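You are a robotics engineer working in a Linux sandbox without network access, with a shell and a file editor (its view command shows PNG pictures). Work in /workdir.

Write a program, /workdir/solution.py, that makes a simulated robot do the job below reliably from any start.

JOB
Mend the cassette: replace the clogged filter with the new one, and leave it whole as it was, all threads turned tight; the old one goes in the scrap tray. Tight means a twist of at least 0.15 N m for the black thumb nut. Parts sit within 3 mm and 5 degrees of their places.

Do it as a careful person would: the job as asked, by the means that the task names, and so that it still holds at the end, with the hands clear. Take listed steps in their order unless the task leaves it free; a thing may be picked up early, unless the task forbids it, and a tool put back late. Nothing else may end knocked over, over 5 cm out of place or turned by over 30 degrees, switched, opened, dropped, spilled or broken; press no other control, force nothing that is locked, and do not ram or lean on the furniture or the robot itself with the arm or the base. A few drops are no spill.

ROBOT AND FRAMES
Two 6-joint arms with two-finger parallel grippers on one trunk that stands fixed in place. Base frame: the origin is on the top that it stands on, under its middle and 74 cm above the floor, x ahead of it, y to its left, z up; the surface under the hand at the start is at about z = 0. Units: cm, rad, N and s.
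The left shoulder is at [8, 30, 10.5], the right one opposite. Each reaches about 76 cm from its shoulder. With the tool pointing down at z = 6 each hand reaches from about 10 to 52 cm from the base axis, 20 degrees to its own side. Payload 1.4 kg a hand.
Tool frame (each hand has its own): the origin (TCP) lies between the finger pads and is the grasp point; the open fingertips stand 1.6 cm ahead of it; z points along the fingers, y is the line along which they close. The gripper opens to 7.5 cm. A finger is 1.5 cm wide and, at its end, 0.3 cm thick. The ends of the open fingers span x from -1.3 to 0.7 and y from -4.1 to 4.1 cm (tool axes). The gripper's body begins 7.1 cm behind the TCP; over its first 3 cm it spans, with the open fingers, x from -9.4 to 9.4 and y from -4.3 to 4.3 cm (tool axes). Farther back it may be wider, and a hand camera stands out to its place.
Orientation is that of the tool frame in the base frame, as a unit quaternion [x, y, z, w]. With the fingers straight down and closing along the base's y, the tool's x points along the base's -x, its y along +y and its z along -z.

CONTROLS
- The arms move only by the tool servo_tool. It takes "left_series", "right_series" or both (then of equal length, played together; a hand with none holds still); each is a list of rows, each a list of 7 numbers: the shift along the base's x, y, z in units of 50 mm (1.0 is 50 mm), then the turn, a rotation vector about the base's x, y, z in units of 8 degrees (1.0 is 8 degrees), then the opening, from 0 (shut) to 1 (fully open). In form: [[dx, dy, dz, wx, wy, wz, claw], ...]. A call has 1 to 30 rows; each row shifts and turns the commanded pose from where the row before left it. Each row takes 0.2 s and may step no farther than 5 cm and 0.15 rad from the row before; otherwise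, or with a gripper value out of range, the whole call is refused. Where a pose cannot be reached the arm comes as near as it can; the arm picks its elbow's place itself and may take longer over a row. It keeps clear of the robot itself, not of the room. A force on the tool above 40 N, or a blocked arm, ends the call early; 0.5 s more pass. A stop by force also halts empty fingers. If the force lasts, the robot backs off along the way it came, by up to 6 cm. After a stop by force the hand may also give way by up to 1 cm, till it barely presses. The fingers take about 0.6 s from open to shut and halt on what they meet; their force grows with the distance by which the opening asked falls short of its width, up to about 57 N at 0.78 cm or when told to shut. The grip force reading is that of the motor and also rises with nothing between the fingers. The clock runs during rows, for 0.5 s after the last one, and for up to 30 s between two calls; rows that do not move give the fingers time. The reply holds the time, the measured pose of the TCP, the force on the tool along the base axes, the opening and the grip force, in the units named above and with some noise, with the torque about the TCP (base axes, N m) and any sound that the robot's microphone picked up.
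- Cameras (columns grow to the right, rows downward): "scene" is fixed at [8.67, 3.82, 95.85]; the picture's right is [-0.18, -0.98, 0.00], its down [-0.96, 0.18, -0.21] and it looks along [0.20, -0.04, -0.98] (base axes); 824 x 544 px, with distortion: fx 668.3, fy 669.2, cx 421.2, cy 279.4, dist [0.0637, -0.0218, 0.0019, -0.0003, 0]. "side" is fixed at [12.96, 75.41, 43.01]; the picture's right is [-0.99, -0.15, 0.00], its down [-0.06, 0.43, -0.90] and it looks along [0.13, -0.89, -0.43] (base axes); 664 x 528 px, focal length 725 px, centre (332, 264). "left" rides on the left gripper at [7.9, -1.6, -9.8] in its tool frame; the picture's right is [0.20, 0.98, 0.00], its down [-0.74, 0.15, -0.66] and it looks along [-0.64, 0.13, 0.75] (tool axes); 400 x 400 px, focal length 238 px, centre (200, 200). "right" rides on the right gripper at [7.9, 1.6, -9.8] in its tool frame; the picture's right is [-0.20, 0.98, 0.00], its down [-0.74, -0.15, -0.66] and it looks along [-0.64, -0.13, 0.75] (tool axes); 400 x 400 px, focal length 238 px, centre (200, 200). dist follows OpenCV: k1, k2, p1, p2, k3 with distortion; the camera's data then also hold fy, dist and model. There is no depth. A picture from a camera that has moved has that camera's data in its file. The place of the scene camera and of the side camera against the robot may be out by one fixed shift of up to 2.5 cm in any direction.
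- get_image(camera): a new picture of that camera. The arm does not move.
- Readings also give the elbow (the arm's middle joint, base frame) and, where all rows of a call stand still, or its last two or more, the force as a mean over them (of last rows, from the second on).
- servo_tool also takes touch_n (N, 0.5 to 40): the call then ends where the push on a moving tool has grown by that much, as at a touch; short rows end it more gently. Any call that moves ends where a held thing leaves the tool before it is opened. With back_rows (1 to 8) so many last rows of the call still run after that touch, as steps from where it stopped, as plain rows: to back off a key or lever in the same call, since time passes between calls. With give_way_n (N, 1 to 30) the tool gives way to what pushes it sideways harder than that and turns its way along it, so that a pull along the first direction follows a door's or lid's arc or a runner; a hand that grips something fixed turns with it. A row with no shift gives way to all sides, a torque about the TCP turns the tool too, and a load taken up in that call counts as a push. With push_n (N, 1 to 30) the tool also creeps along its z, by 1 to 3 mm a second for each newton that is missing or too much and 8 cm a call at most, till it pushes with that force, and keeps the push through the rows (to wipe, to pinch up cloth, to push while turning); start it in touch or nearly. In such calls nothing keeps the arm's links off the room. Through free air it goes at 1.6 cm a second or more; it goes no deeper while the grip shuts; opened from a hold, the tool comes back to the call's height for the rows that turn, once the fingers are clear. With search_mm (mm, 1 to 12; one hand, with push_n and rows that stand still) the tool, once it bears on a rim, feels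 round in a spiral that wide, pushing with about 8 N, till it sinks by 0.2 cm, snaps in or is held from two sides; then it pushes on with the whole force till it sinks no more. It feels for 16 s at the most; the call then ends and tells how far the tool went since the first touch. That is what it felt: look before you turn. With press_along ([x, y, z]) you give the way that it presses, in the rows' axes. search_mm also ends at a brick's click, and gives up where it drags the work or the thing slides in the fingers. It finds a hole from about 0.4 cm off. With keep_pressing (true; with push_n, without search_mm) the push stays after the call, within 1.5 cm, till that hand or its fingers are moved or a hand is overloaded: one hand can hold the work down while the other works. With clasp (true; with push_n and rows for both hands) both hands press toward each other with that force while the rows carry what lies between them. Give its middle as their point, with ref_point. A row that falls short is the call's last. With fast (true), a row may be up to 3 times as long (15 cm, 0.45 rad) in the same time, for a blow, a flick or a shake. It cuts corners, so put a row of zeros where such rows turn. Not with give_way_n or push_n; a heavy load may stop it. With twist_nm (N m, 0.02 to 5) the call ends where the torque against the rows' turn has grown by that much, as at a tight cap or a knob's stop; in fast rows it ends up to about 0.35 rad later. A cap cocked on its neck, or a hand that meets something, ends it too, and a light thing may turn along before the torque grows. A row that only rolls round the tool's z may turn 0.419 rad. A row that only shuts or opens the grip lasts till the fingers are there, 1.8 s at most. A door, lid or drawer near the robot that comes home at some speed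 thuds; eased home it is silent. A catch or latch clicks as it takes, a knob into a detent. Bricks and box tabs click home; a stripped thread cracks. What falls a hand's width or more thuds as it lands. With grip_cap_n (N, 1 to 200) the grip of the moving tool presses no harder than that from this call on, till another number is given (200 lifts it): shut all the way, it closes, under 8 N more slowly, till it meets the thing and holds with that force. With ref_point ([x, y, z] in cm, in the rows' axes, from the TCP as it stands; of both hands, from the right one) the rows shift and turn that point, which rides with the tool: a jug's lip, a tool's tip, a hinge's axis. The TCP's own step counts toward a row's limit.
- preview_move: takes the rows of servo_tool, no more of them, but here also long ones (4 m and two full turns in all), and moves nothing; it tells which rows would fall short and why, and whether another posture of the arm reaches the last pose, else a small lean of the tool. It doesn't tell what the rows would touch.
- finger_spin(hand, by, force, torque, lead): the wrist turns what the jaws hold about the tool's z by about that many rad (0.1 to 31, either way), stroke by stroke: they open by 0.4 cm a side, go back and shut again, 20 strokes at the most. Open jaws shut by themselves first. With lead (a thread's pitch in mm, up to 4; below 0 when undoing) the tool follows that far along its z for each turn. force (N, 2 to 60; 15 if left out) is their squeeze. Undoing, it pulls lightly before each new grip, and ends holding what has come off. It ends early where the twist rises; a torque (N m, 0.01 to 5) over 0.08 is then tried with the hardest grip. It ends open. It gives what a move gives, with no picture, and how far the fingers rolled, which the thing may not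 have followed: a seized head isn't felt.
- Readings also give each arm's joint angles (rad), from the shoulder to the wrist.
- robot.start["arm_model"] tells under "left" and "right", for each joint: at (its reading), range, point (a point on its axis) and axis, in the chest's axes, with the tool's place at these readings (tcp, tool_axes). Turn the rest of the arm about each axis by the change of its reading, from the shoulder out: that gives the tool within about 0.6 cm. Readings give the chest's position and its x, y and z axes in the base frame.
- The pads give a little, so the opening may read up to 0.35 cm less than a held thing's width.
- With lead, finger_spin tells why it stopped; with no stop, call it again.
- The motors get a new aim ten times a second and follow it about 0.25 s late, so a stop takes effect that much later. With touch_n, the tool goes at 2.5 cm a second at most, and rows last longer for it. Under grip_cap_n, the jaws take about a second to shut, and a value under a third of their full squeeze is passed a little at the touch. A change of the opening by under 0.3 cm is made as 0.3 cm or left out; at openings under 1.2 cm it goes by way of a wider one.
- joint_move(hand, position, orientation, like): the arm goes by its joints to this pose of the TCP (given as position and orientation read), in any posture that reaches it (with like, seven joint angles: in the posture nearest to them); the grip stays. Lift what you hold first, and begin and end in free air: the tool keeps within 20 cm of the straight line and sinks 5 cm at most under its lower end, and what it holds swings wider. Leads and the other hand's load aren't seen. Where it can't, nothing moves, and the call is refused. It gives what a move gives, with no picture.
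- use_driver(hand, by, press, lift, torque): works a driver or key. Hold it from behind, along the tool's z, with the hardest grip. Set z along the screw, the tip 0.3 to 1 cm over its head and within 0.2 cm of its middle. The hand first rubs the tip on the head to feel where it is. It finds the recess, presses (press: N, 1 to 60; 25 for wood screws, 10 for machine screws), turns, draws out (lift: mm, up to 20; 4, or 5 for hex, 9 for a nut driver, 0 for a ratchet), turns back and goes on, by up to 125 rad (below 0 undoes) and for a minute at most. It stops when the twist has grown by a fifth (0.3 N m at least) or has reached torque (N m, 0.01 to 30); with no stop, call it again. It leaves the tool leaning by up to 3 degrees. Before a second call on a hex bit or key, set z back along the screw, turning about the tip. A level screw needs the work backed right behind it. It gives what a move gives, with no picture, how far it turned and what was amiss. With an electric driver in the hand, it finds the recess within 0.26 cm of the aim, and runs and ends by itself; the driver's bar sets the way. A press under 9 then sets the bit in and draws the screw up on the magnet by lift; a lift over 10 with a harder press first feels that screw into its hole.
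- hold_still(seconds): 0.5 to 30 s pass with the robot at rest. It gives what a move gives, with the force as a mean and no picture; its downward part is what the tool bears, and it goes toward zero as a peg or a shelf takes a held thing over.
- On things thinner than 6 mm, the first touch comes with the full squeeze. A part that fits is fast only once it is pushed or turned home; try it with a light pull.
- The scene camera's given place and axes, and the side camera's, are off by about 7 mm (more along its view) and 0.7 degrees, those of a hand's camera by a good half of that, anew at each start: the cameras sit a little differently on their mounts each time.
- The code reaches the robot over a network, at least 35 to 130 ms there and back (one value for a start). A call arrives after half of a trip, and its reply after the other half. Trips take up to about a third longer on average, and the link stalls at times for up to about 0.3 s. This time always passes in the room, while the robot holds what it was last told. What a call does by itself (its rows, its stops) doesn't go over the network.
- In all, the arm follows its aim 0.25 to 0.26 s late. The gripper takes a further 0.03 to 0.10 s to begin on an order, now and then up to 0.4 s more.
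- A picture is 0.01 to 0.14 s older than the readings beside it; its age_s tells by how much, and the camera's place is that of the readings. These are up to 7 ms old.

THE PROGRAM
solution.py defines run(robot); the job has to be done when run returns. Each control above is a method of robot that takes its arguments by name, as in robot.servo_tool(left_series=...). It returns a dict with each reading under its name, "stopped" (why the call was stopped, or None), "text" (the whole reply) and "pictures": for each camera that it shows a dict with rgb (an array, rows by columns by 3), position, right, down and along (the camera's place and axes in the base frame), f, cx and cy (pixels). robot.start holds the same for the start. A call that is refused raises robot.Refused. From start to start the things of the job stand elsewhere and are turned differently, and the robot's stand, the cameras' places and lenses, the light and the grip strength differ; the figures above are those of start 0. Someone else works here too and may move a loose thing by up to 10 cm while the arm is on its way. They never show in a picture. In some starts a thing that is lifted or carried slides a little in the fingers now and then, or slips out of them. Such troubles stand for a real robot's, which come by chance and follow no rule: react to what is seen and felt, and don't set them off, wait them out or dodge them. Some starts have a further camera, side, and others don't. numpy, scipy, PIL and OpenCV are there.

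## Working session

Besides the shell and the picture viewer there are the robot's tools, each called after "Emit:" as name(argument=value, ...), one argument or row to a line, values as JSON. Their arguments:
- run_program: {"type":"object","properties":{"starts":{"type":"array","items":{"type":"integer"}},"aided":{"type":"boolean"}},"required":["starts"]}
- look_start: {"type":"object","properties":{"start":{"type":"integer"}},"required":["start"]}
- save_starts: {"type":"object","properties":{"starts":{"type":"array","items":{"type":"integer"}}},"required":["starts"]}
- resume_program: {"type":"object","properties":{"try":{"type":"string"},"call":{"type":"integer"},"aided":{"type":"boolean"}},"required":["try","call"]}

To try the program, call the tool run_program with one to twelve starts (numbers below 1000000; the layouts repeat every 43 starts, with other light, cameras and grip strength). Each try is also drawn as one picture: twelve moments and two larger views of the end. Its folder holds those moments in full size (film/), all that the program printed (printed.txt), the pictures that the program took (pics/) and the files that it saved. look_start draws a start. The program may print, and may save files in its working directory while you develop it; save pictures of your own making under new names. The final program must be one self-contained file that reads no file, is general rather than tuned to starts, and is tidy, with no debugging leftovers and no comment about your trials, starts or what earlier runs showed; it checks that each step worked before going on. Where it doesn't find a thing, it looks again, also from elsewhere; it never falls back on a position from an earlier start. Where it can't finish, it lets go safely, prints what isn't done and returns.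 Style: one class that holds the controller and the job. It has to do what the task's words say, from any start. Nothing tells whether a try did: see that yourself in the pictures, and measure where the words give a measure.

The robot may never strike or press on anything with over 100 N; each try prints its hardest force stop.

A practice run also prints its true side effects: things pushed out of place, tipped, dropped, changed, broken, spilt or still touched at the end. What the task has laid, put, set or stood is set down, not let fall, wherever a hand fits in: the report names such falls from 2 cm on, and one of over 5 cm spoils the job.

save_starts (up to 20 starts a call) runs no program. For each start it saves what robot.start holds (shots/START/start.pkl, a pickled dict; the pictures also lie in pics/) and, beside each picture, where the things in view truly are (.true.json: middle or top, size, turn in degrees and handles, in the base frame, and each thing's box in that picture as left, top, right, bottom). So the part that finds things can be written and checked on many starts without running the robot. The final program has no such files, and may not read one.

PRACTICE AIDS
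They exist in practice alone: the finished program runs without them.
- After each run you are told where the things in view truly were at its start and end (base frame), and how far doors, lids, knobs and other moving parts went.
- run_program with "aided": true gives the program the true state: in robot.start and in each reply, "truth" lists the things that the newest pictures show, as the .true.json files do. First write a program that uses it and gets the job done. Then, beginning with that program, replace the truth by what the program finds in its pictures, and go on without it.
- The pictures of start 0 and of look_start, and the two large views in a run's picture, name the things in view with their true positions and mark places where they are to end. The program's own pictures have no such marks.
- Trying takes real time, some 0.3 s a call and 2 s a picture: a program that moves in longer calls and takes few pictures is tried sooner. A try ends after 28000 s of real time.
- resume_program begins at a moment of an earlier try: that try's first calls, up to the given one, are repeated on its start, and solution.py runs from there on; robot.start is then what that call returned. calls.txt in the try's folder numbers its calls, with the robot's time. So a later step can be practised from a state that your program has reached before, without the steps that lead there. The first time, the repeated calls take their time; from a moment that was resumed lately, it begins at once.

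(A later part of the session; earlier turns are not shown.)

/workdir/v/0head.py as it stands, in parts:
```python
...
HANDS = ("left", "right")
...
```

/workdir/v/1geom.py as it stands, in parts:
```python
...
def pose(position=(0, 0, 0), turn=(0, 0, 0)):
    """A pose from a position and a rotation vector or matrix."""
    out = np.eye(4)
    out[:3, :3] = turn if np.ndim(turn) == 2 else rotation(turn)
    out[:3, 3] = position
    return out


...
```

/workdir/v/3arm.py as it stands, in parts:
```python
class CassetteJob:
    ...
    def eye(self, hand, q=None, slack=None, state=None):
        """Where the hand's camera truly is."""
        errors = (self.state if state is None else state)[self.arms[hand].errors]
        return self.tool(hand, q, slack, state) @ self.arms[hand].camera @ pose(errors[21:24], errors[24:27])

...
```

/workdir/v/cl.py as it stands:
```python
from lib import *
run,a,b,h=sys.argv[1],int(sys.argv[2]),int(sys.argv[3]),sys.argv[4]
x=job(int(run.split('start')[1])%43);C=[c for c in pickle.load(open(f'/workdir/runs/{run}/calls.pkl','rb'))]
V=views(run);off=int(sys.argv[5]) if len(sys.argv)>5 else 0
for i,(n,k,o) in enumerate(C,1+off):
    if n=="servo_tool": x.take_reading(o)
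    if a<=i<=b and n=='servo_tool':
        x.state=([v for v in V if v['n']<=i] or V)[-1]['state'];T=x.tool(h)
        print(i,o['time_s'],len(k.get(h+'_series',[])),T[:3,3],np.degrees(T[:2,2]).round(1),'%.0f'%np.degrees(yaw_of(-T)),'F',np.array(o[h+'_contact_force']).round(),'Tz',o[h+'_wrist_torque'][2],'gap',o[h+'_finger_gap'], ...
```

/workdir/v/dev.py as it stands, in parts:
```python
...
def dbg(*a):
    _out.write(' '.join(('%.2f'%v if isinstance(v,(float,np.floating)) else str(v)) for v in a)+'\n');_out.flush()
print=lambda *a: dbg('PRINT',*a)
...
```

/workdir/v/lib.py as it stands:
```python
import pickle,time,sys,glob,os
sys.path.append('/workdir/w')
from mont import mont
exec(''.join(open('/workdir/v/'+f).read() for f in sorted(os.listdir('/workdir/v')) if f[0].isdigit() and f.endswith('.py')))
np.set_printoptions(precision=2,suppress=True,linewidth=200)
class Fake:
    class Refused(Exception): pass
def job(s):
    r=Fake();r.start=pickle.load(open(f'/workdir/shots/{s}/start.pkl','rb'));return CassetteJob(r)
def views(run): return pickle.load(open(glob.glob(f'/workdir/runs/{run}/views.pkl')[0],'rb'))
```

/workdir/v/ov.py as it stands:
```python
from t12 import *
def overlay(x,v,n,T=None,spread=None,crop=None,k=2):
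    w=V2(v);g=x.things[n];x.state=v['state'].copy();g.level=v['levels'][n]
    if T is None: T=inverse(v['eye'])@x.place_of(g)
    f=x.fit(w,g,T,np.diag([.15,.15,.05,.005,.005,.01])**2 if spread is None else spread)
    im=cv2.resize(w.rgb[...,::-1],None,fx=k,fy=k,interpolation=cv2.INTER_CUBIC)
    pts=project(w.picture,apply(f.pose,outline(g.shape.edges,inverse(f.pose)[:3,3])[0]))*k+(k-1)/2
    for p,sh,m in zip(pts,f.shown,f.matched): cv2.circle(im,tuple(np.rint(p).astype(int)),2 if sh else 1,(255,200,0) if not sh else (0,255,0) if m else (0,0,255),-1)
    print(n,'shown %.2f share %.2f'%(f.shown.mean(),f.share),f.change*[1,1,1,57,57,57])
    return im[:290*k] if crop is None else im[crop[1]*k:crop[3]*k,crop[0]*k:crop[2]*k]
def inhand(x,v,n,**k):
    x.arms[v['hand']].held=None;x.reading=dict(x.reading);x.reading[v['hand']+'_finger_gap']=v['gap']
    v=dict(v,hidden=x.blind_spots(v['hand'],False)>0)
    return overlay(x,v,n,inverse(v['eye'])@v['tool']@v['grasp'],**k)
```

```bash
cd /workdir; cat > v/sm.sh <<'EOF'
#!/bin/bash
for d in $(ls -d /workdir/runs/$1_start* | sort -t t -k3 -n); do echo "== $(basename $d) last: $(grep MARK $d/dbg.txt | tail -1 | cut -c6-70)"; grep -E "PRINT|Error|Trouble:|ALL DONE" $d/dbg.txt | sed 's/PRINT Trying again: //; s/the commanded pose.*//' | cut -c1-${2:-130} | uniq -c | head -${3:-9}; done
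EOF
chmod +x v/sm.sh; v/sm.sh 029
```

```text
== 029_start1 last: put the cassette back in its place call 747 t 1439.20 cpu 30.80 2
      1 the place meant for the right nut is not free.
      1 the new filter did not go home.
      1 ALL DONE
== 029_start2 last: take off the screen call 320 t 600.30 cpu 13.38 20:55:37
      1 the place meant for the right nut is not free.
      6 there is no room to put the clogged filter down.
      1 <run_path>.Trouble: there is no room to put the clogged filter down
== 029_start3 last: put the cassette back in its place call 667 t 1259.70 cpu 21.85 2
      1 the place meant for the right nut is not free.
      1 ALL DONE
== 029_start5 last: put in the grille call 686 t 1167.30 cpu 41.64 21:05:13
      2 the left nut has not come off.
      1 the left hand lost its nut.
      1 the left hand did not arrive (stopped in row 1 (right hand): the held thing left the tool; 
      1 the screen slipped out of the right hand.
      1 the screen was not where it had been.
      1 the place meant for the screen is not free.
      1 PRINT The clogged filter is felt in the fingers but not seen well.
      1 the grille was not where it had been.
      1 the left nut was not where it had been.
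== 029_start7 last: take off the left nut call 206 t 372.70 cpu 18.02 20:51:39
      6 the grille was not where it had been.
      1 <run_path>.Trouble: the grille was not where it had been
== 029_start12 last: put in the grille call 461 t 809.20 cpu 17.59 20:59:30
      1 the right hand did not arrive (row 1 (row 1: the arm would meet the other arm; short by 0.3 cm and 0.0 rad)).
      1 <run_path>.Trouble: the right hand did not arrive (row 1 (row 1: the arm would meet the other arm; short by 0.3 cm and 0.0 rad))
      1 <run_path>.Trouble: the right hand did not arrive (row 1 (row 1: the arm would meet the other arm; short by 1.3 cm and 0.017 rad))
== 029_start16 last: bring the cassette between the hands call 98 t 174.30 cpu 7.56 20
      6 the grille was not where it had been.
      1 <run_path>.Trouble: the grille was not where it had been
== 029_start19 last: bring the cassette between the hands call 110 t 193.20 cpu 14.21 
      6 the grille was not where it had been.
      1 <run_path>.Trouble: the grille was not where it had been
== 029_start23 last: take off the screen call 386 t 680.60 cpu 21.51 20:56:23
      3 the grille was not where it had been.
      1 the place meant for the right nut is not free.
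      6 there is no room to put the clogged filter down.
      1 <run_path>.Trouble: there is no room to put the clogged filter down
== 029_start26 last: take off the grille call 296 t 553.40 cpu 13.74 20:54:37
      3 the screen was not where it had been.
      1 the right hand did not arrive (row 3 (row 3: joint 4 at its end (1 is at the shoulder); short by 0.9 cm and 0.0 rad)).
      1 <run_path>.Trouble: the right hand did not arrive (row 3 (row 3: joint 4 at its end (1 is at the shoulder); short by 0.9 cm and 0.
      1 <run_path>.Trouble: the right hand did not arrive (row 1 (row 1: joint 4 at its end (1 is at the shoulder); short by 0.4 cm and 0.
== 029_start29 last: put the cassette back in its place call 678 t 1263.90 cpu 21.66 2
      1 the place meant for the right nut is not free.
      1 the place meant for the screen is not free.
      1 ALL DONE
== 029_start39 last: bring the cassette between the hands call 109 t 181.60 cpu 13.62 
      1 the left hand did not get its grip.
      1 the left hand did not arrive (row 1 (row 1: the arm would meet the other arm; short by 2.1 cm and 0.035 rad)).
      1 the left hand did not arrive (it lags behind).
      1 <run_path>.Trouble: the left hand did not arrive (it lags behind)
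      1 <run_path>.Trouble: the right hand did not arrive (row 3 (row 3: the arm would meet the other arm; short by 0.7 cm and 0.0 rad))
```

```bash
cd /workdir; grep -A42 "MARK put in the grille" runs/029_start3/dbg.txt | grep -v "grasp [0-9]" | cut -c1-175; grep -A75 "MARK put in the grille" runs/029_start3/dbg.txt | tail -32 | grep -E " t [0-9]|tighten|MARK" | cut -c1-175
```

```text
MARK put in the grille call 434 t 798.30 cpu 17.26 20:58:52
screw_on left @ 434 798.30
 start_nut left @ 434 798.30
  take left nut .. .. @ 434 798.30
      learn 77 shown 1.00 share 1.00 u 0 [-0.18 -0.09 -0.01  0.01  0.02  0.  ]
   recognise view left nut -> 0.18
   grasp left [ 21.8   12.17   1.8  134.47] 2.60 20 @ 437 802.60
    settle left [ 21.8   12.17   3.3  134.47] 0.20 -> 0.19
    descend left [ 21.8   12.17   1.8  134.47] 0.40 -> -0.02
    settle left [ 21.8   12.17   1.8  134.47] 0.15 -> 0.12
  locate left grille 2 @ 446 817.60
      learn 79 shown 0.96 share 1.00 u 1 [ 0.04  0.18  0.03  0.11  0.   -0.34]
   recognise view grille -> 0.19
      learn 80 shown 0.90 share 1.00 u 2 [-0.03  0.03  0.02  0.    0.06 -0.04]
   recognise view grille -> 0.02
  guide_home left [ 29.21   6.36   4.92 -45.53] 0.68 @ 450 823.10
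   settle left [ 29.29   6.36   7.77 134.47] 0.08 -> 0.06
   descend left [ 29.29   6.36   6.74 134.47] -> 0.68
   sunk left [ 29.29   6.36   6.74 134.47] -> False
   stir left [ 29.29   6.36   6.74 134.47] @ 457 835.40
    sunk left [ 29.29   6.36   6.74 134.47] -> True
 clamp right @ 464 850.70
     learn 84 shown 0.56 share 1.00 u 3 [ 0.23  0.07 -0.04  0.03  0.06 -1.55]
  recognise view grille -> 0.47
  grasp right [ 19.85 -11.05   6.15 125.01] 0.60 10 @ 468 860.40
   settle right [ 19.85 -11.05   7.65 125.01] 0.20 -> 0.11
   descend right [ 19.85 -11.05   6.15 125.01] 0.40 -> 0.04
   settle right [ 19.85 -11.05   6.15 125.01] 0.15 -> 0.10
    learn 85 shown 0.61 share 1.00 u 1 [-0.17  0.03 -0.03  0.08 -0.02 -0.05]
 recognise view grille -> 0.14
 grasp left [ 29.4    6.37   6.75 134.71] 2.60 30 @ 477 877.50
  settle left [ 29.4    6.37   8.25 134.71] 0.20 -> 0.20
  descend left [ 29.4    6.37   6.75 134.71] 0.40 -> 0.13
  settle left [ 29.4    6.37   6.75 134.71] 0.15 -> 0.11
 stroke_range left -> [-2.09  2.09]
  35.44 t 894.00 [29.73  6.47  6.71] tilt [-0.09  0.2 ] head -164.5 F [ 2.3 -6.8  1.9] T [-0.05  0.03  0.14] gap 2.35 28.10
  31.27 t 904.50 [29.51  6.44  6.65] tilt [-0.45  0.08] head -164.6 F [ 0.9 -0.5 -0.3] T [-0.14  0.04  0.09] gap 2.44 27.50
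  22.93 t 926.10 [29.47  6.44  6.5 ] tilt [-0.48  0.15] head -164.5 F [ 5.2 -7.3  2.8] T [0.16 0.2  0.1 ] gap 2.35 27.00
  18.77 t 935.60 [29.57  6.39  6.41] tilt [-0.64 -0.05] head -164.2 F [ 1.1 -3.7  0.1] T [-0.17 -0.06  0.11] gap 2.43 28.30
  14.61 t 946.40 [29.59  6.38  6.4 ] tilt [-0.42  0.05] head -164.3 F [ 2.  -2.7  1.1] T [-0.15  0.05  0.11] gap 2.49 28.10
  10.44 t 956.10 [29.56  6.35  6.34] tilt [-0.64 -0.16] head -164.6 F [ 3.1 -6.4  2.4] T [-0.07  0.16  0.12] gap 2.38 27.10
  6.27 t 966.30 [29.5   6.38  6.32] tilt [-0.71 -0.03] head -164.4 F [ 1.8 -5.1  0. ] T [-0.09  0.03  0.13] gap 2.42 27.50
  2.09 t 980.20 [29.46  6.35  6.14] tilt [-0.63 -0.16] head -165.0 F [ 4.8 -8.7  3.3] T [0.28 0.1  0.12] gap 2.49 27.10
  0.98 t 991.00 [29.87  6.23  6.23] tilt [ 0.81 -0.22] head 10.4 F [ 3.  -2.8 -0.2] T [-0.06 -0.05 -0.04] gap 2.38 25.80
 tighten left -2.09 @ 523 991.00
   0.90 t 995.50 [29.45  6.4   6.13] tilt [0.07 0.04] head -49.8 F [0.8 0.4 0.3] T [0.14 0.08 0.33] gap 2.48 59.10
   0.83 t 996.40 [29.44  6.41  6.15] tilt [-0.07 -0.01] head -53.9 F [1.2 0.5 1. ] T [0.1  0.08 0.42] gap 2.48 58.70
   0.76 t 997.20 [29.56  6.36  6.11] tilt [ 0.23 -0.15] head -57.7 F [ 1.6  0.1 -0.1] T [0.14 0.08 0.52] gap 2.48 59.20
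   0.71 t 998.20 [29.49  6.42  6.1 ] tilt [ 0.03 -0.02] head -61.1 F [ 2.7  2.2 -0.1] T [-0.24  0.17  0.49] gap 2.48 58.90
MARK tighten the left nut call 538 t 1007.80 cpu 19.28 21:03:27
```

```bash
cd /workdir; for s in 16 19 7; do echo == $s; tail -n 200 runs/029_start$s/dbg.txt | sed -n '/Traceback/q;p' | tail -22 | cut -c1-150; done
```

```text
== 16
   settle right [ 19.96  -5.88   7.65 131.09] 0.20 -> 0.20
   descend right [ 19.96  -5.88   6.15 131.09] 0.40 -> 0.09
   settle right [ 19.96  -5.88   6.15 131.09] 0.15 -> 0.13
 recognise view grille -> None
 find grille left @ 206 336.70
  locate left grille @ 206 336.70
      learn 54 shown 0.96 share 0.99 u 0 [-0.05 -0.01 -0.01 -0.   -0.02 -0.06]
   recognise view grille -> 0.06
PRINT Trying again: the grille was not where it had been.
unscrew left @ 212 343.80
 clamp right @ 212 343.80
     learn 55 shown 0.43 share 0.95 u 1 [ 0.01  0.04 -0.04  0.02  0.02  0.16]
  recognise view grille -> 0.06
  grasp right [ 19.97  -5.91   6.15 131.06] 2.60 10 @ 216 349.60
   settle right [ 19.97  -5.91   7.65 131.06] 0.20 -> 0.11
   descend right [ 19.97  -5.91   6.15 131.06] 0.40 -> 0.12
   settle right [ 19.97  -5.91   6.15 131.06] 0.15 -> 0.06
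 recognise view grille -> None
 find grille left @ 225 364.40
  locate left grille @ 225 364.40
      learn 57 shown 0.97 share 0.99 u 0 [ 0.03  0.01 -0.02  0.05 -0.07 -0.12]
   recognise view grille -> 0.03
== 19
 clamp right @ 130 222.40
  recognise view grille -> None
  find grille right @ 133 226.50
   locate right grille @ 133 226.50
       learn 53 shown 1.00 share 0.96 u 4 [-0.07  0.08  0.01  0.14  0.1  -0.05]
    recognise view grille -> 0.00
PRINT Trying again: the grille was not where it had been.
unscrew left @ 135 229.80
 clamp right @ 135 229.80
  recognise view grille -> None
  find grille right @ 138 233.90
   locate right grille @ 138 233.90
       learn 55 shown 1.00 share 0.96 u 1 [ 0.02 -0.05 -0.02 -0.09 -0.08 -0.  ]
    recognise view grille -> 0.00
PRINT Trying again: the grille was not where it had been.
unscrew left @ 140 237.40
 clamp right @ 140 237.40
  recognise view grille -> None
  find grille right @ 143 241.50
   locate right grille @ 143 241.50
       learn 57 shown 1.00 share 0.96 u 0 [-0.01 -0.03 -0.02 -0.03 -0.03  0.  ]
    recognise view grille -> 0.00
== 7
   settle left [  34.45   13.77    7.65 -100.85] 0.20 -> 0.05
   descend left [  34.45   13.77    6.15 -100.85] 0.40 -> -0.05
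   settle left [  34.45   13.77    6.15 -100.85] 0.15 -> 0.12
 recognise view grille -> None
 find grille right @ 316 545.20
  locate right grille @ 316 545.20
      learn 68 shown 0.98 share 0.99 u 0 [ 0.06 -0.08 -0.01  0.04 -0.03  0.04]
   recognise view grille -> 0.09
PRINT Trying again: the grille was not where it had been.
unscrew right @ 322 552.00
 clamp left @ 322 552.00
     learn 69 shown 0.37 share 1.00 u 0 [-0.06  0.1   0.02 -0.02 -0.02 -0.01]
  recognise view grille -> 0.11
  grasp left [  34.41   13.76    6.15 -100.88] 0.60 10 @ 326 557.00
   settle left [  34.41   13.76    7.65 -100.88] 0.20 -> 0.05
   descend left [  34.41   13.76    6.15 -100.88] 0.40 -> -0.11
   settle left [  34.41   13.76    6.15 -100.88] 0.15 -> 0.05
 recognise view grille -> None
 find grille right @ 336 576.00
  locate right grille @ 336 576.00
      learn 71 shown 0.98 share 0.99 u 2 [ 0.09 -0.19  0.05 -0.06 -0.16 -0.05]
   recognise view grille -> 0.15
```

```bash
cd /workdir/v; cat > t17.py <<'EOF'
from ov import *
ims=[]
for run,i in [a.split(':')[:2] for a in sys.argv[2:]]:
    x=job(int(run.split('start')[1])%43);V=views(run);v=V[int(i)]
    for h in HANDS: x.arms[h].camera=np.eye(4) if 0 else x.arms[h].camera
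    ims.append(cv2.resize(overlay(x,v,sys.argv[1]),None,fx=.6,fy=.6,interpolation=cv2.INTER_AREA))
while len(ims)%3: ims.append(0*ims[0])
cv2.imwrite('/workdir/v/a.png',np.vstack([np.hstack(ims[i:i+3]) for i in range(0,len(ims),3)]))
EOF
python3 t17.py grille 029_start16:56 029_start19:54 029_start7:70; cd ..; for s in 12 39 26; do echo == $s; sed -n '/Traceback/q;p' runs/029_start$s/dbg.txt | tail -16 | cut -c1-190; done
```

```text
grille shown 0.31 share 0.97 [-0.03 -0.03  0.01 -0.   -0.07 -0.06]
grille shown 0.34 share 0.94 [ 0.06 -0.05 -0.04 -0.01  0.03 -0.03]
grille shown 0.33 share 0.97 [ 0.13  0.1  -0.08  0.11  0.4  -0.15]
== 12
   !! 556 1021.80 {'stopped': 'stopped in row 20 (left hand): the torque grew by the amount asked; the commanded pose is now the measured one'}
  0.47 t 1021.80 [17.31 11.51  6.3 ] tilt [ 0.91 -0.19] head -72.8 F [-0.7  1.2  0.6] T [ 0.02 -0.05 -0.05] gap 2.33 30.90
 tighten left -2.09 @ 556 1021.80
   0.40 t 1025.70 [17.58 11.27  6.02] tilt [0.07 0.13] head -62.2 F [ 2.2  1.2 -0.7] T [-0.07  0.07  0.32] gap 2.46 53.90
   0.33 t 1026.50 [17.6  11.32  6.03] tilt [-0.04  0.12] head -66.2 F [ 3.5 -2.2 -0.3] T [0.2  0.14 0.36] gap 2.46 54.10
   0.26 t 1027.30 [17.67 11.22  6.02] tilt [ 0.05 -0.01] head -70.2 F [ 6.3 -4.   0.3] T [0.02 0.13 0.39] gap 2.44 54.10
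   0.18 t 1028.10 [17.6  11.18  6.03] tilt [ 0.05 -0.01] head -75.0 F [ 0.9  1.  -0.3] T [ 0.07 -0.02  0.26] gap 2.39 54.10
   0.08 t 1028.90 [17.65 11.07  6.01] tilt [-0.02 -0.42] head -80.3 F [ 4.3 -6.2 -0.4] T [ 0.17 -0.02  0.11] gap 2.33 53.50
   0.02 t 1029.70 [17.75 11.07  6.03] tilt [ 0.27 -0.25] head -84.2 F [ 3.4 -4.3  0.3] T [-0.02  0.11  0.42] gap 2.31 53.90
   -0.04 t 1030.40 [17.72 11.1   6.03] tilt [ 0.23 -0.3 ] head -87.7 F [ 4.3 -5.4  0.5] T [0.05 0.12 0.41] gap 2.29 53.80
   -0.10 t 1031.20 [17.82 11.13  6.02] tilt [ 0.31 -0.35] head -90.9 F [ 4.2 -3.5 -0.8] T [-0.01  0.06  0.41] gap 2.29 54.10
   -0.16 t 1032.00 [17.83 11.15  6.02] tilt [ 0.49 -0.45] head -94.2 F [ 5.8 -4.2 -0.7] T [0.03 0.1  0.46] gap 2.29 54.30
   -0.21 t 1032.90 [17.87 11.12  6.03] tilt [ 0.65 -0.43] head -97.0 F [ 3.3 -1.4 -0.5] T [-0.17  0.02  0.66] gap 2.29 54.00
   !! 576 1040.50 {'right hand out of reach, approached as far as the arm can': 'row 1 (row 1: the arm would meet the other arm; short by 0.3 cm and 0.0 rad)'}
PRINT Trying again: the right hand did not arrive (row 1 (row 1: the arm would meet the other arm; short by 0.3 cm and 0.0 rad)).
   !! 578 1042.50 {'right hand out of reach, approached as far as the arm can': 'row 1 (row 1: the arm would meet the other arm; short by 1.3 cm and 0.017 rad)'}
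== 39
  grasp right [ 35.61 -15.98   6.15 113.66] 2.60 10 @ 148 237.70
   settle right [ 35.61 -15.98   7.65 113.66] 0.20 -> 0.16
   descend right [ 35.61 -15.98   6.15 113.66] 0.40 -> -0.01
   settle right [ 35.61 -15.98   6.15 113.66] 0.15 -> 0.09
    learn 46 shown 0.67 share 0.98 u 9 [-0.6  -0.01 -0.    0.03 -0.1  -0.6 ]
 recognise view grille -> 0.64
 grasp left [ 27.4    2.86   6.15 128.26] 2.60 200 @ 159 257.70
   !! 164 265.00 {'left hand out of reach, approached as far as the arm can': 'row 1 (row 1: the arm would meet the other arm; short by 0.5 cm and 0.017 rad)'}
   !! 165 265.70 {'left hand out of reach, approached as far as the arm can': 'row 1 (row 1: the arm would meet the other arm; short by 1.3 cm and 0.07 rad)'}
   !! 166 266.50 {'left hand out of reach, approached as far as the arm can': 'row 1 (row 1: the arm would meet the other arm; short by 1.3 cm and 0.07 rad)'}
   !! 167 267.20 {'left hand out of reach, approached as far as the arm can': 'row 1 (row 1: the arm would meet the other arm; short by 1.4 cm and 0.07 rad)'}
  settle left [ 27.4    2.86   7.65 128.26] 0.20 -> 1.18
   !! 168 268.00 {'left hand out of reach, approached as far as the arm can': 'row 1 (row 1: the arm would meet the other arm; short by 0.9 cm and 0.035 rad)'}
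  descend left [ 27.4    2.86   6.15 128.26] 0.40 -> 2.27
PRINT Trying again: the left hand did not arrive (it lags behind).
   !! 172 272.40 {'right hand out of reach, approached as far as the arm can': 'row 3 (row 3: the arm would meet the other arm; short by 0.7 cm and 0.0 rad)'}
== 26
    recognise view screen -> None
       learn 55 shown 1.00 share 0.98 u 13 [-0.14  0.14  0.17 -0.14  0.15 -0.04]
    recognise view screen -> 0.17
PRINT Trying again: the screen was not where it had been.
park screen @ 313 572.60
 parking_place screen .. .. 2.40 -> [  25.    -20.      0.   -111.32]
 take screen .. .. @ 313 572.60
     learn 56 shown 0.77 share 0.98 u 7 [-0.   -0.    0.13  0.07  0.13 -0.  ]
  recognise view screen -> 0.33
  grasp right [  32.99    5.3     4.5  -111.31] 5.60 20 @ 316 578.20
   !! 324 593.00 {'right hand out of reach, approached as far as the arm can': 'row 1 (row 1: joint 4 at its end (1 is at the shoulder); short by 0.3 cm and 0.035 rad)'}
   settle right [  32.99    5.3     6.   -111.31] 0.20 -> 0.44
   descend right [  32.99    5.3     4.5  -111.31] 0.40 -> 0.68
   !! 327 597.90 {'right hand out of reach, approached as far as the arm can': 'row 3 (row 3: joint 4 at its end (1 is at the shoulder); short by 0.9 cm and 0.0 rad)'}
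PRINT Trying again: the right hand did not arrive (row 3 (row 3: joint 4 at its end (1 is at the shoulder); short by 0.9 cm and 0.0 rad)).
   !! 329 599.90 {'right hand out of reach, approached as far as the arm can': 'row 1 (row 1: joint 4 at its end (1 is at the shoulder); short by 0.4 cm and 0.0 rad)'}
```

View /workdir/v/a.png

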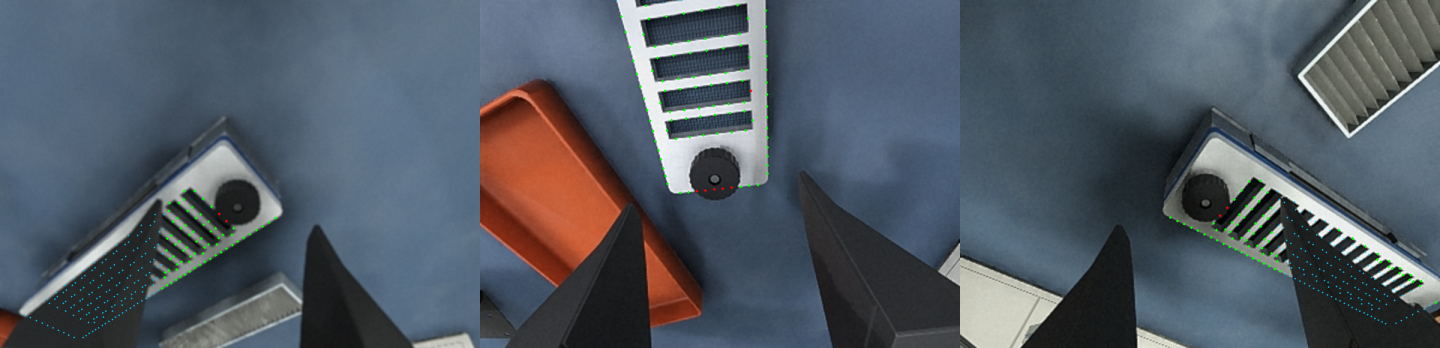

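```bash
cd /workdir; ls runs/029_start39/film | tail -4; python3 - <<'EOF'
import cv2,numpy as np,glob
ims=[]
for s in (39,12,26):
    im=cv2.imread(f'/workdir/runs/029_start{s}/film.png');ims.append(cv2.resize(im[600:,:640],None,fx=.8,fy=.8,interpolation=cv2.INTER_AREA))
cv2.imwrite('/workdir/v/a.png',np.hstack(ims))
EOF
grep -h stroke_range runs/029_*/dbg.txt | sort | uniq -c; grep -A12 "^ clamp right" runs/029_start39/dbg.txt | head -30 | cut -c1-150; grep -B3 -A3 "did not get its grip" runs/029_start39/dbg.txt | cut -c1-170
```

```text
08_173s.png
09_205s.png
10_240s.png
11_272s.png
      1  stroke_range left -> [-0.84  2.23]
      2  stroke_range left -> [-1.95  2.09]
      1  stroke_range left -> [-2.09  1.95]
      8  stroke_range left -> [-2.09  2.09]
      1  stroke_range left -> [-2.09  2.22]
      3  stroke_range left -> [-2.09  2.23]
      1  stroke_range right -> [-2.08  2.1 ]
      2  stroke_range right -> [-2.09  2.08]
      8  stroke_range right -> [-2.09  2.09]
 clamp right @ 109 181.60
     learn 43 shown 0.40 share 0.96 u 4 [-0.03 -0.09  0.    0.07 -0.13  0.12]
  recognise view grille -> 0.01
  grasp right [ 35.04 -15.19   6.15 115.34] 2.60 10 @ 112 185.30
   settle right [ 35.04 -15.19   7.65 115.34] 0.20 -> 0.14
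   descend right [ 35.04 -15.19   6.15 115.34] 0.40 -> -0.04
   settle right [ 35.04 -15.19   6.15 115.34] 0.15 -> 0.13
    learn 44 shown 0.75 share 0.97 u 2 [ 0.26  0.05 -0.04  0.01 -0.01 -0.06]
 recognise view grille -> 0.26
 grasp left [ 27.     2.85   6.15 127.71] 2.60 200 @ 122 202.90
  settle left [ 27.     2.85   7.65 127.71] 0.20 -> 0.24
  descend left [ 27.     2.85   6.15 127.71] 0.40 -> 0.49
PRINT Trying again: the left hand did not get its grip.
--
 clamp right @ 139 228.70
   !! 143 232.00 {'left hand out of reach, approached as far as the arm can': 'row 1 (row 1: the arm would meet the other arm; short by 2.1 cm and 0.0
PRINT Trying again: the left hand did not arrive (row 1 (row 1: the arm would meet the other arm; short by 2.1 cm and 0.035 rad)).
unscrew left @ 143 232.00
 clamp right @ 143 232.00
     learn 45 shown 0.44 share 0.96 u 9 [ 0.73  0.24  0.04  0.09 -0.15 -0.35]
  recognise view grille -> 0.79
  grasp right [ 35.61 -15.98   6.15 113.66] 2.60 10 @ 148 237.70
   settle right [ 35.61 -15.98   7.65 113.66] 0.20 -> 0.16
   descend right [ 35.61 -15.98   6.15 113.66] 0.40 -> -0.01
   settle right [ 35.61 -15.98   6.15 113.66] 0.15 -> 0.09
    learn 46 shown 0.67 share 0.98 u 9 [-0.6  -0.01 -0.    0.03 -0.1  -0.6 ]
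 recognise view grille -> 0.64
 grasp left [ 27.4    2.86   6.15 128.26] 2.60 200 @ 159 257.70
   !! 164 265.00 {'left hand out of reach, approached as far as the arm can': 'row 1 (row 1: the arm would meet the other arm; short by 0.5 cm and 0.0
   !! 165 265.70 {'left hand out of reach, approached as far as the arm can': 'row 1 (row 1: the arm would meet the other arm; short by 1.3 cm and 0.0
 grasp left [ 27.     2.85   6.15 127.71] 2.60 200 @ 122 202.90
  settle left [ 27.     2.85   7.65 127.71] 0.20 -> 0.24
  descend left [ 27.     2.85   6.15 127.71] 0.40 -> 0.49
PRINT Trying again: the left hand did not get its grip.
unscrew left @ 139 228.70
 clamp right @ 139 228.70
   !! 143 232.00 {'left hand out of reach, approached as far as the arm can': 'row 1 (row 1: the arm would meet the other arm; short by 2.1 cm and 0.035 rad)'}
```

View /workdir/v/a.png

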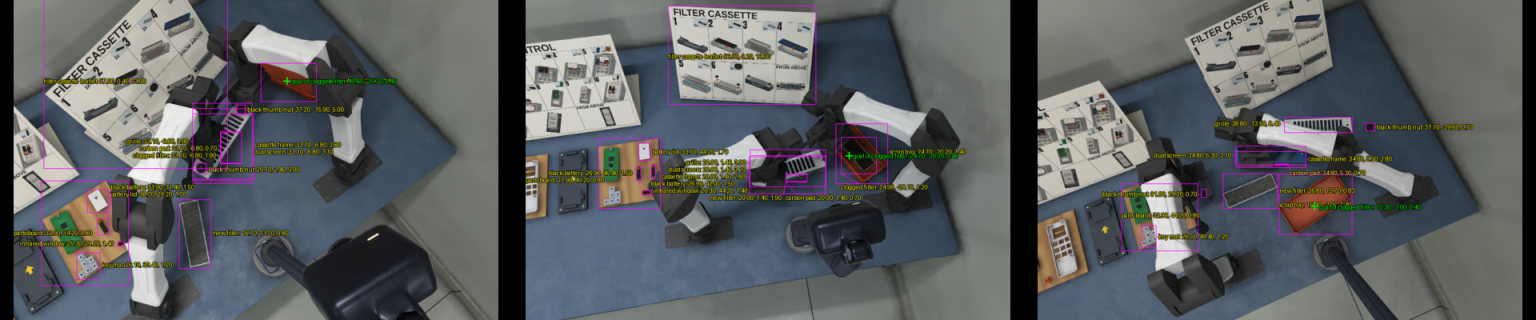

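```bash
cd /workdir; for s in 1 3 29 12; do echo == $s; awk '/ tighten /{p=1;printf "\nT:"} p&&/ t [0-9.]+ \[/{split($0,a,"T \\[");split(a[2],b,"]");n=split(b[1],c," ");printf " %s(%s)",c[n],$1} /MARK/{p=0}' runs/029_start$s/dbg.txt; echo; done; echo; grep -h -E "^ *(guide_home|stir|sunk)|start_nut|build_in" runs/029_start{1,3,29,12,5}/dbg.txt | awk '/build_in|start_nut/{printf "\n%s %s:",$1,$2} /stir/{printf " stir"} /sunk/{printf " %s",substr($NF,1,1)}'; echo; sed -n '/^unscrew left/,/MARK take off the left/p' runs/029_start5/dbg.txt | grep -v -E "settle|descend" | cut -c1-150 | head -50
```

```text
== 1

T: 0.44(0.89) 0.42(0.83) 0.43(0.77) 0.47(0.72) 0.62(0.67)
T:
T: 0.12(-0.34) 0.01(-0.45) 0.24(-0.53) 0.29(-0.60) 0.35(-0.67) 0.4(-0.73) 0.38(-0.79) 0.55(-0.85) 0.45(-0.90) 0.57(-0.95) 0.55(-0.99)
T:
== 3

T: 0.33(0.90) 0.42(0.83) 0.52(0.76) 0.49(0.71)
T:
T: 0.29(0.84) 0.35(0.77) 0.42(0.71) 0.41(0.66) 0.49(0.60) 0.52(0.56)
T:
== 29

T: 0.28(0.78) 0.3(0.71) 0.43(0.65) 0.42(0.59) 0.53(0.54) 0.49(0.49)
T:
T: 0.29(0.16) 0.41(0.10) 0.36(0.05) 0.42(0.00) 0.58(-0.04)
T:
== 12

T: 0.32(0.40) 0.36(0.33) 0.39(0.26) 0.26(0.18) 0.11(0.08) 0.42(0.02) 0.41(-0.04) 0.41(-0.10) 0.46(-0.16) 0.66(-0.21)


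build_in new: T F stir F F
build_in new: T T
build_in screen: T T
build_in grille: F stir T T
start_nut left: F stir T
start_nut right: T
build_in new: T T
build_in screen: T T
build_in grille: F stir T T
start_nut left: F stir T
start_nut right: T
build_in new: T T
build_in screen: T T
build_in grille: T T
start_nut left: F stir T
start_nut right: T
build_in new: T T
build_in screen: T T
build_in grille: T T
start_nut left: T
build_in new: T T
build_in screen: T T
build_in grille:
build_in grille: T T
start_nut left:
start_nut left: F stir F F
start_nut left: F stir F F
start_nut left: F stir F F
start_nut left: F stir F F
start_nut left: F stir F F
start_nut left: F stir F F
self.start_nut(hand) :
File "solution.py",:
unscrew left @ 96 163.70
 clamp right @ 96 163.70
     learn 36 shown 0.41 share 0.97 u 1 [ 0.01  0.02  0.01  0.07 -0.01 -0.1 ]
  recognise view grille -> 0.00
  grasp right [ 25.28  -9.95   6.15 117.28] 2.60 10 @ 100 174.50
    learn 37 shown 0.90 share 0.97 u 1 [ 0.08 -0.07  0.03 -0.01 -0.11 -0.09]
 recognise view grille -> 0.10
 grasp left [ 18.7    8.88   6.15 121.02] 2.60 200 @ 109 189.20
 stroke_range left -> [-2.09  2.09]
   grasp 38 True [-0.21 -0.03 -0.01  0.05 -0.02  0.  ]
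PRINT Trying again: the left nut has not come off.
unscrew left @ 175 317.20
 clamp right @ 175 317.20
     learn 39 shown 0.41 share 0.96 u 1 [-0.21  0.    0.01  0.01  0.01  0.25]
  recognise view grille -> 0.24
  grasp right [ 25.2   -9.82   6.15 117.58] 2.60 10 @ 179 321.80
    learn 40 shown 0.90 share 0.97 u 0 [ 0.1   0.01 -0.01  0.02 -0.04  0.01]
 recognise view grille -> 0.09
 grasp left [ 18.63   8.98   6.77 121.01] 2.60 30 @ 189 338.70
 stroke_range left -> [-2.09  2.23]
   !! 198 352.40 {'stopped': 'stopped in row 8 (left hand): the held thing left the tool; the commanded pose is now the measured one'}
   grasp 41 True [-0.43 -0.03 -0.01  0.05  0.    0.  ]
PRINT Trying again: the left nut has not come off.
unscrew left @ 218 385.70
 clamp right @ 218 385.70
     learn 42 shown 0.40 share 0.96 u 4 [-0.38 -0.25  0.    0.03  0.01 -1.53]
  recognise view grille -> 0.67
  grasp right [ 24.63  -9.71   6.15 118.59] 2.60 10 @ 222 390.30
    learn 43 shown 0.88 share 0.97 u 0 [ 0.06 -0.03 -0.01  0.   -0.01  0.12]
 recognise view grille -> 0.07
 grasp left [ 18.5    9.27   6.77 121.11] 2.60 30 @ 233 410.60
 stroke_range left -> [-2.09  2.23]
   !! 242 424.10 {'stopped': 'stopped in row 8 (left hand): the held thing left the tool; the commanded pose is now the measured one'}
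PRINT Trying again: the left hand lost its nut.
unscrew left @ 253 439.20
 clamp right @ 253 439.20
     learn 44 shown 0.36 share 0.93 u 14 [-0.92  0.36 -0.01  0.05  0.05 -2.21]
  recognise view grille -> 1.29
     learn 45 shown 0.38 share 0.95 u 0 [-0.02  0.02  0.    0.01  0.01 -0.02]
  recognise view grille -> 0.01
  grasp right [ 24.33  -8.91   6.15 120.16] 2.60 10 @ 260 450.90
    learn 46 shown 0.73 share 0.98 u 0 [ 0.03  0.03 -0.02  0.09  0.02 -0.11]
 recognise view grille -> 0.06
 grasp left [ 18.98  10.33   6.77 123.44] 2.60 30 @ 272 472.10
 stroke_range left -> [-2.09  2.23]
   grasp 47 True [-0.14 -0.05 -0.01  0.05  0.02 -0.  ]
park left nut .. @ 298 514.20
 parking_place left nut .. .. 1.20 -> [ 32.    29.     0.   -56.56]
 take left nut .. .. @ 298 514.20
   grasp 48 True [-0.01 -0.   -0.01  0.01  0.02  0.  ]
```

```bash
cd /workdir/v; python3 cl.py 029_start5 160 175 left | cut -c1-120;  python3 cl.py 029_start5 196 204 left | cut -c1-120; grep -A32 "MARK put in the grille" ../runs/029_start5/dbg.txt | tail -22 | cut -c1-200; python3 - <<'EOF'
from ov import *
x=job(5);V=views('029_start5')
ims=[overlay(x,V[38],'grille'),overlay(x,V[41],'grille'),inhand(x,V[38],'left nut')]
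cv2.imwrite('a.png',cv2.resize(np.hstack(ims),None,fx=.6,fy=.6,interpolation=cv2.INTER_AREA))
for i in (37,38,40,41,43,46,47): print(i,[(t['centre'],t['yaw'],t['tilt']) for t in V[i]['truth']['nuts']],[V[i]['truth']['grille'][k] for k in('centre','yaw','tilt')])
EOF
```

```text
160 293.9 5 [18.64  9.07  6.89] [-0.2  0.4] -59 F [-2.  4. -2.] Tz 0.09 gap 4.2 0.1 
161 296.0 8 [18.67  9.02  6.87] [-0.   0.1] -59 F [-2.  2. -1.] Tz 0.0 gap 4.2 0.0 
162 298.2 8 [18.76  8.83  6.91] [ 0.1 -0.1] -59 F [ 0. -1.  0.] Tz 0.03 gap 4.2 0.1 
163 300.4 8 [18.7   8.91  6.73] [0.  0.1] -59 F [-1.  1. -1.] Tz -0.03 gap 4.2 0.1 
164 302.5 2 [18.69  8.9   6.73] [0.  0.1] -59 F [-1.  3. -0.] Tz -0.08 gap 2.38 17.8 
165 304.3 6 [18.75  8.76  8.58] [-0.  0.] -59 F [-1. -0. -3.] Tz -0.01 gap 2.38 17.2 
167 308.4 17 [18.72  8.84  6.83] [ 0.1 -0.2] -59 F [-2.  2. -0.] Tz 0.07 gap 2.38 16.8 
168 309.5 2 [18.71  8.84  6.83] [ 0.1 -0.2] -59 F [ 0. -0. -0.] Tz 0.03 gap 3.97 0.1 
169 310.7 3 [18.62  8.94  8.96] [ 0.  -0.1] -59 F [-2.  3. -4.] Tz 0.03 gap 3.97 0.1 
170 311.4 1 [18.65  8.92  8.95] [ 0.1 -0.2] -59 F [ 0.  1. -2.] Tz -0.08 gap 3.97 0.1 
171 312.6 2 [18.66  8.93  8.95] [ 0.1 -0.2] -59 F [-2.  2. -2.] Tz -0.01 gap 7.47 0.1 
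172 313.7 0 [18.66  8.92  8.96] [ 0.1 -0.2] -59 F [-0.  3. -2.] Tz 0.02 gap 7.47 0.1 
173 314.9 0 [18.66  8.92  8.96] [ 0.1 -0.2] -59 F [-2.  3. -1.] Tz 0.02 gap 7.47 0.0 
174 315.6 0 [18.66  8.92  8.97] [ 0.1 -0.2] -59 F [-1.  3. -3.] Tz -0.03 gap 7.47 0.1 
175 317.2 0 [18.68  8.89  8.98] [ 0.2 -0.2] -59 F [-1.  2. -2.] Tz -0.02 gap 7.47 0.1 
198 352.4 8 [17.88 10.01  6.67] [-1.8  2.2] 68 F [-0.  0.  1.] Tz 0.01 gap 0.0 42.8 stopped in row 8 (left hand): the he
199 353.6 2 [17.89  9.99  6.66] [-1.8  2.2] 68 F [ 1. -0.  0.] Tz 0.01 gap 4.2 0.1 
200 356.4 11 [18.82  8.82  6.75] [0.4 0.2] -178 F [ 1. -7.  2.] Tz 0.1 gap 4.2 0.0 
201 358.1 2 [18.61  9.34  6.66] [0.2 1.3] -179 F [ 0.  0. -0.] Tz 0.01 gap 2.41 27.0 
202 361.9 16 [18.38  9.3   6.7 ] [-0.3  1.1] 68 F [ 3. -1.  0.] Tz -0.09 gap 2.39 26.4 
203 363.0 2 [18.37  9.2   6.71] [-0.4  0.8] 68 F [ 3. -1.  1.] Tz -0.1 gap 4.2 0.1 
204 364.8 6 [18.74  8.88  6.67] [-0.6  0.3] -59 F [-4.  6. -4.] Tz 0.08 gap 4.2 0.0 
   recognise view left nut -> 0.68
   grasp left [ 36.84  25.78   1.8  180.  ] 2.60 20 @ 693 1177.10
    settle left [ 36.84  25.78   3.3  180.  ] 0.20 -> 0.19
    descend left [ 36.84  25.78   1.8  180.  ] 0.40 -> 0.07
    settle left [ 36.84  25.78   1.8  180.  ] 0.15 -> 0.14
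     grasp 131 True [-0.11 -0.02 -0.01  0.03  0.    0.  ]
  locate left grille 2 @ 703 1193.70
     grasp 132 True [-0.13 -0.03 -0.01  0.05  0.   -0.  ]
      learn 132 shown 0.94 share 1.00 u 1 [ 0.12  0.15  0.02 -0.03 -0.04 -0.4 ]
   recognise view grille -> 0.22
     grasp 133 True [ 0.01 -0.01 -0.01  0.02  0.01  0.  ]
      learn 133 shown 0.90 share 1.00 u 7 [ 0.01  0.08  0.05  0.05 -0.17  0.11]
   recognise view grille -> 0.03
  guide_home left [ 19.03  10.22   4.92 -56.62] 0.68 @ 707 1200.00
     grasp 134 True [ 0.01 -0.   -0.01 -0.    0.01 -0.  ]
   settle left [ 19.21  10.07   7.78 123.38] 0.08 -> 0.07
   descend left [ 19.21  10.07   6.75 123.38] -> 0.87
      grasp 135 True [-0.   -0.   -0.01  0.    0.   -0.  ]
   sunk left [ 19.21  10.07   6.75 123.38] -> False
   stir left [ 19.21  10.07   6.75 123.38] @ 713 1209.30
       grasp 136 True [ 0.01 -0.01 -0.01  0.01 -0.   -0.  ]
    sunk left [ 19.21  10.07   6.75 123.38] -> False
grille shown 0.07 share 1.00 [-0.14  0.04 -0.02 -0.02 -0.09  0.33]
grille shown 0.08 share 0.53 [-0.   -0.26 -0.01 -0.01  0.01 -0.24]
left nut shown 0.42 share 1.00 [ 0.01 -0.01 -0.01  0.01 -0.01  0.  ]
37 [([18.4, 8.8, 5.0], -71.0, 0), ([24.9, -10.1, 5.0], -71.0, 0)] [[21.7, -0.6, 3.9], -71.0, 0]
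38 [([18.4, 8.8, 7.4], -124.0, 0), ([24.8, -10.0, 5.0], -76.0, 0)] [[21.6, -0.5, 3.9], -71.0, 0]
40 [([18.3, 8.9, 5.6], -124.0, 0), ([24.8, -10.0, 5.0], -76.0, 0)] [[21.6, -0.5, 3.9], -71.0, 0]
41 [([18.2, 9.1, 7.5], 53.0, 0), ([24.1, -9.9, 5.0], -84.0, 0)] [[21.2, -0.4, 3.9], -73.0, 0]
43 [([18.2, 9.2, 5.6], 54.0, 0), ([24.2, -9.9, 5.0], -83.0, 0)] [[21.2, -0.4, 3.9], -73.0, 0]
46 [([18.6, 10.2, 5.6], 47.0, 0), ([23.9, -9.1, 5.0], -82.0, 0)] [[21.3, 0.6, 3.9], -75.0, 0]
47 [([18.7, 10.2, 7.3], 64.0, 0), ([23.9, -9.1, 5.0], -82.0, 0)] [[21.3, 0.6, 3.9], -75.0, 0]
```

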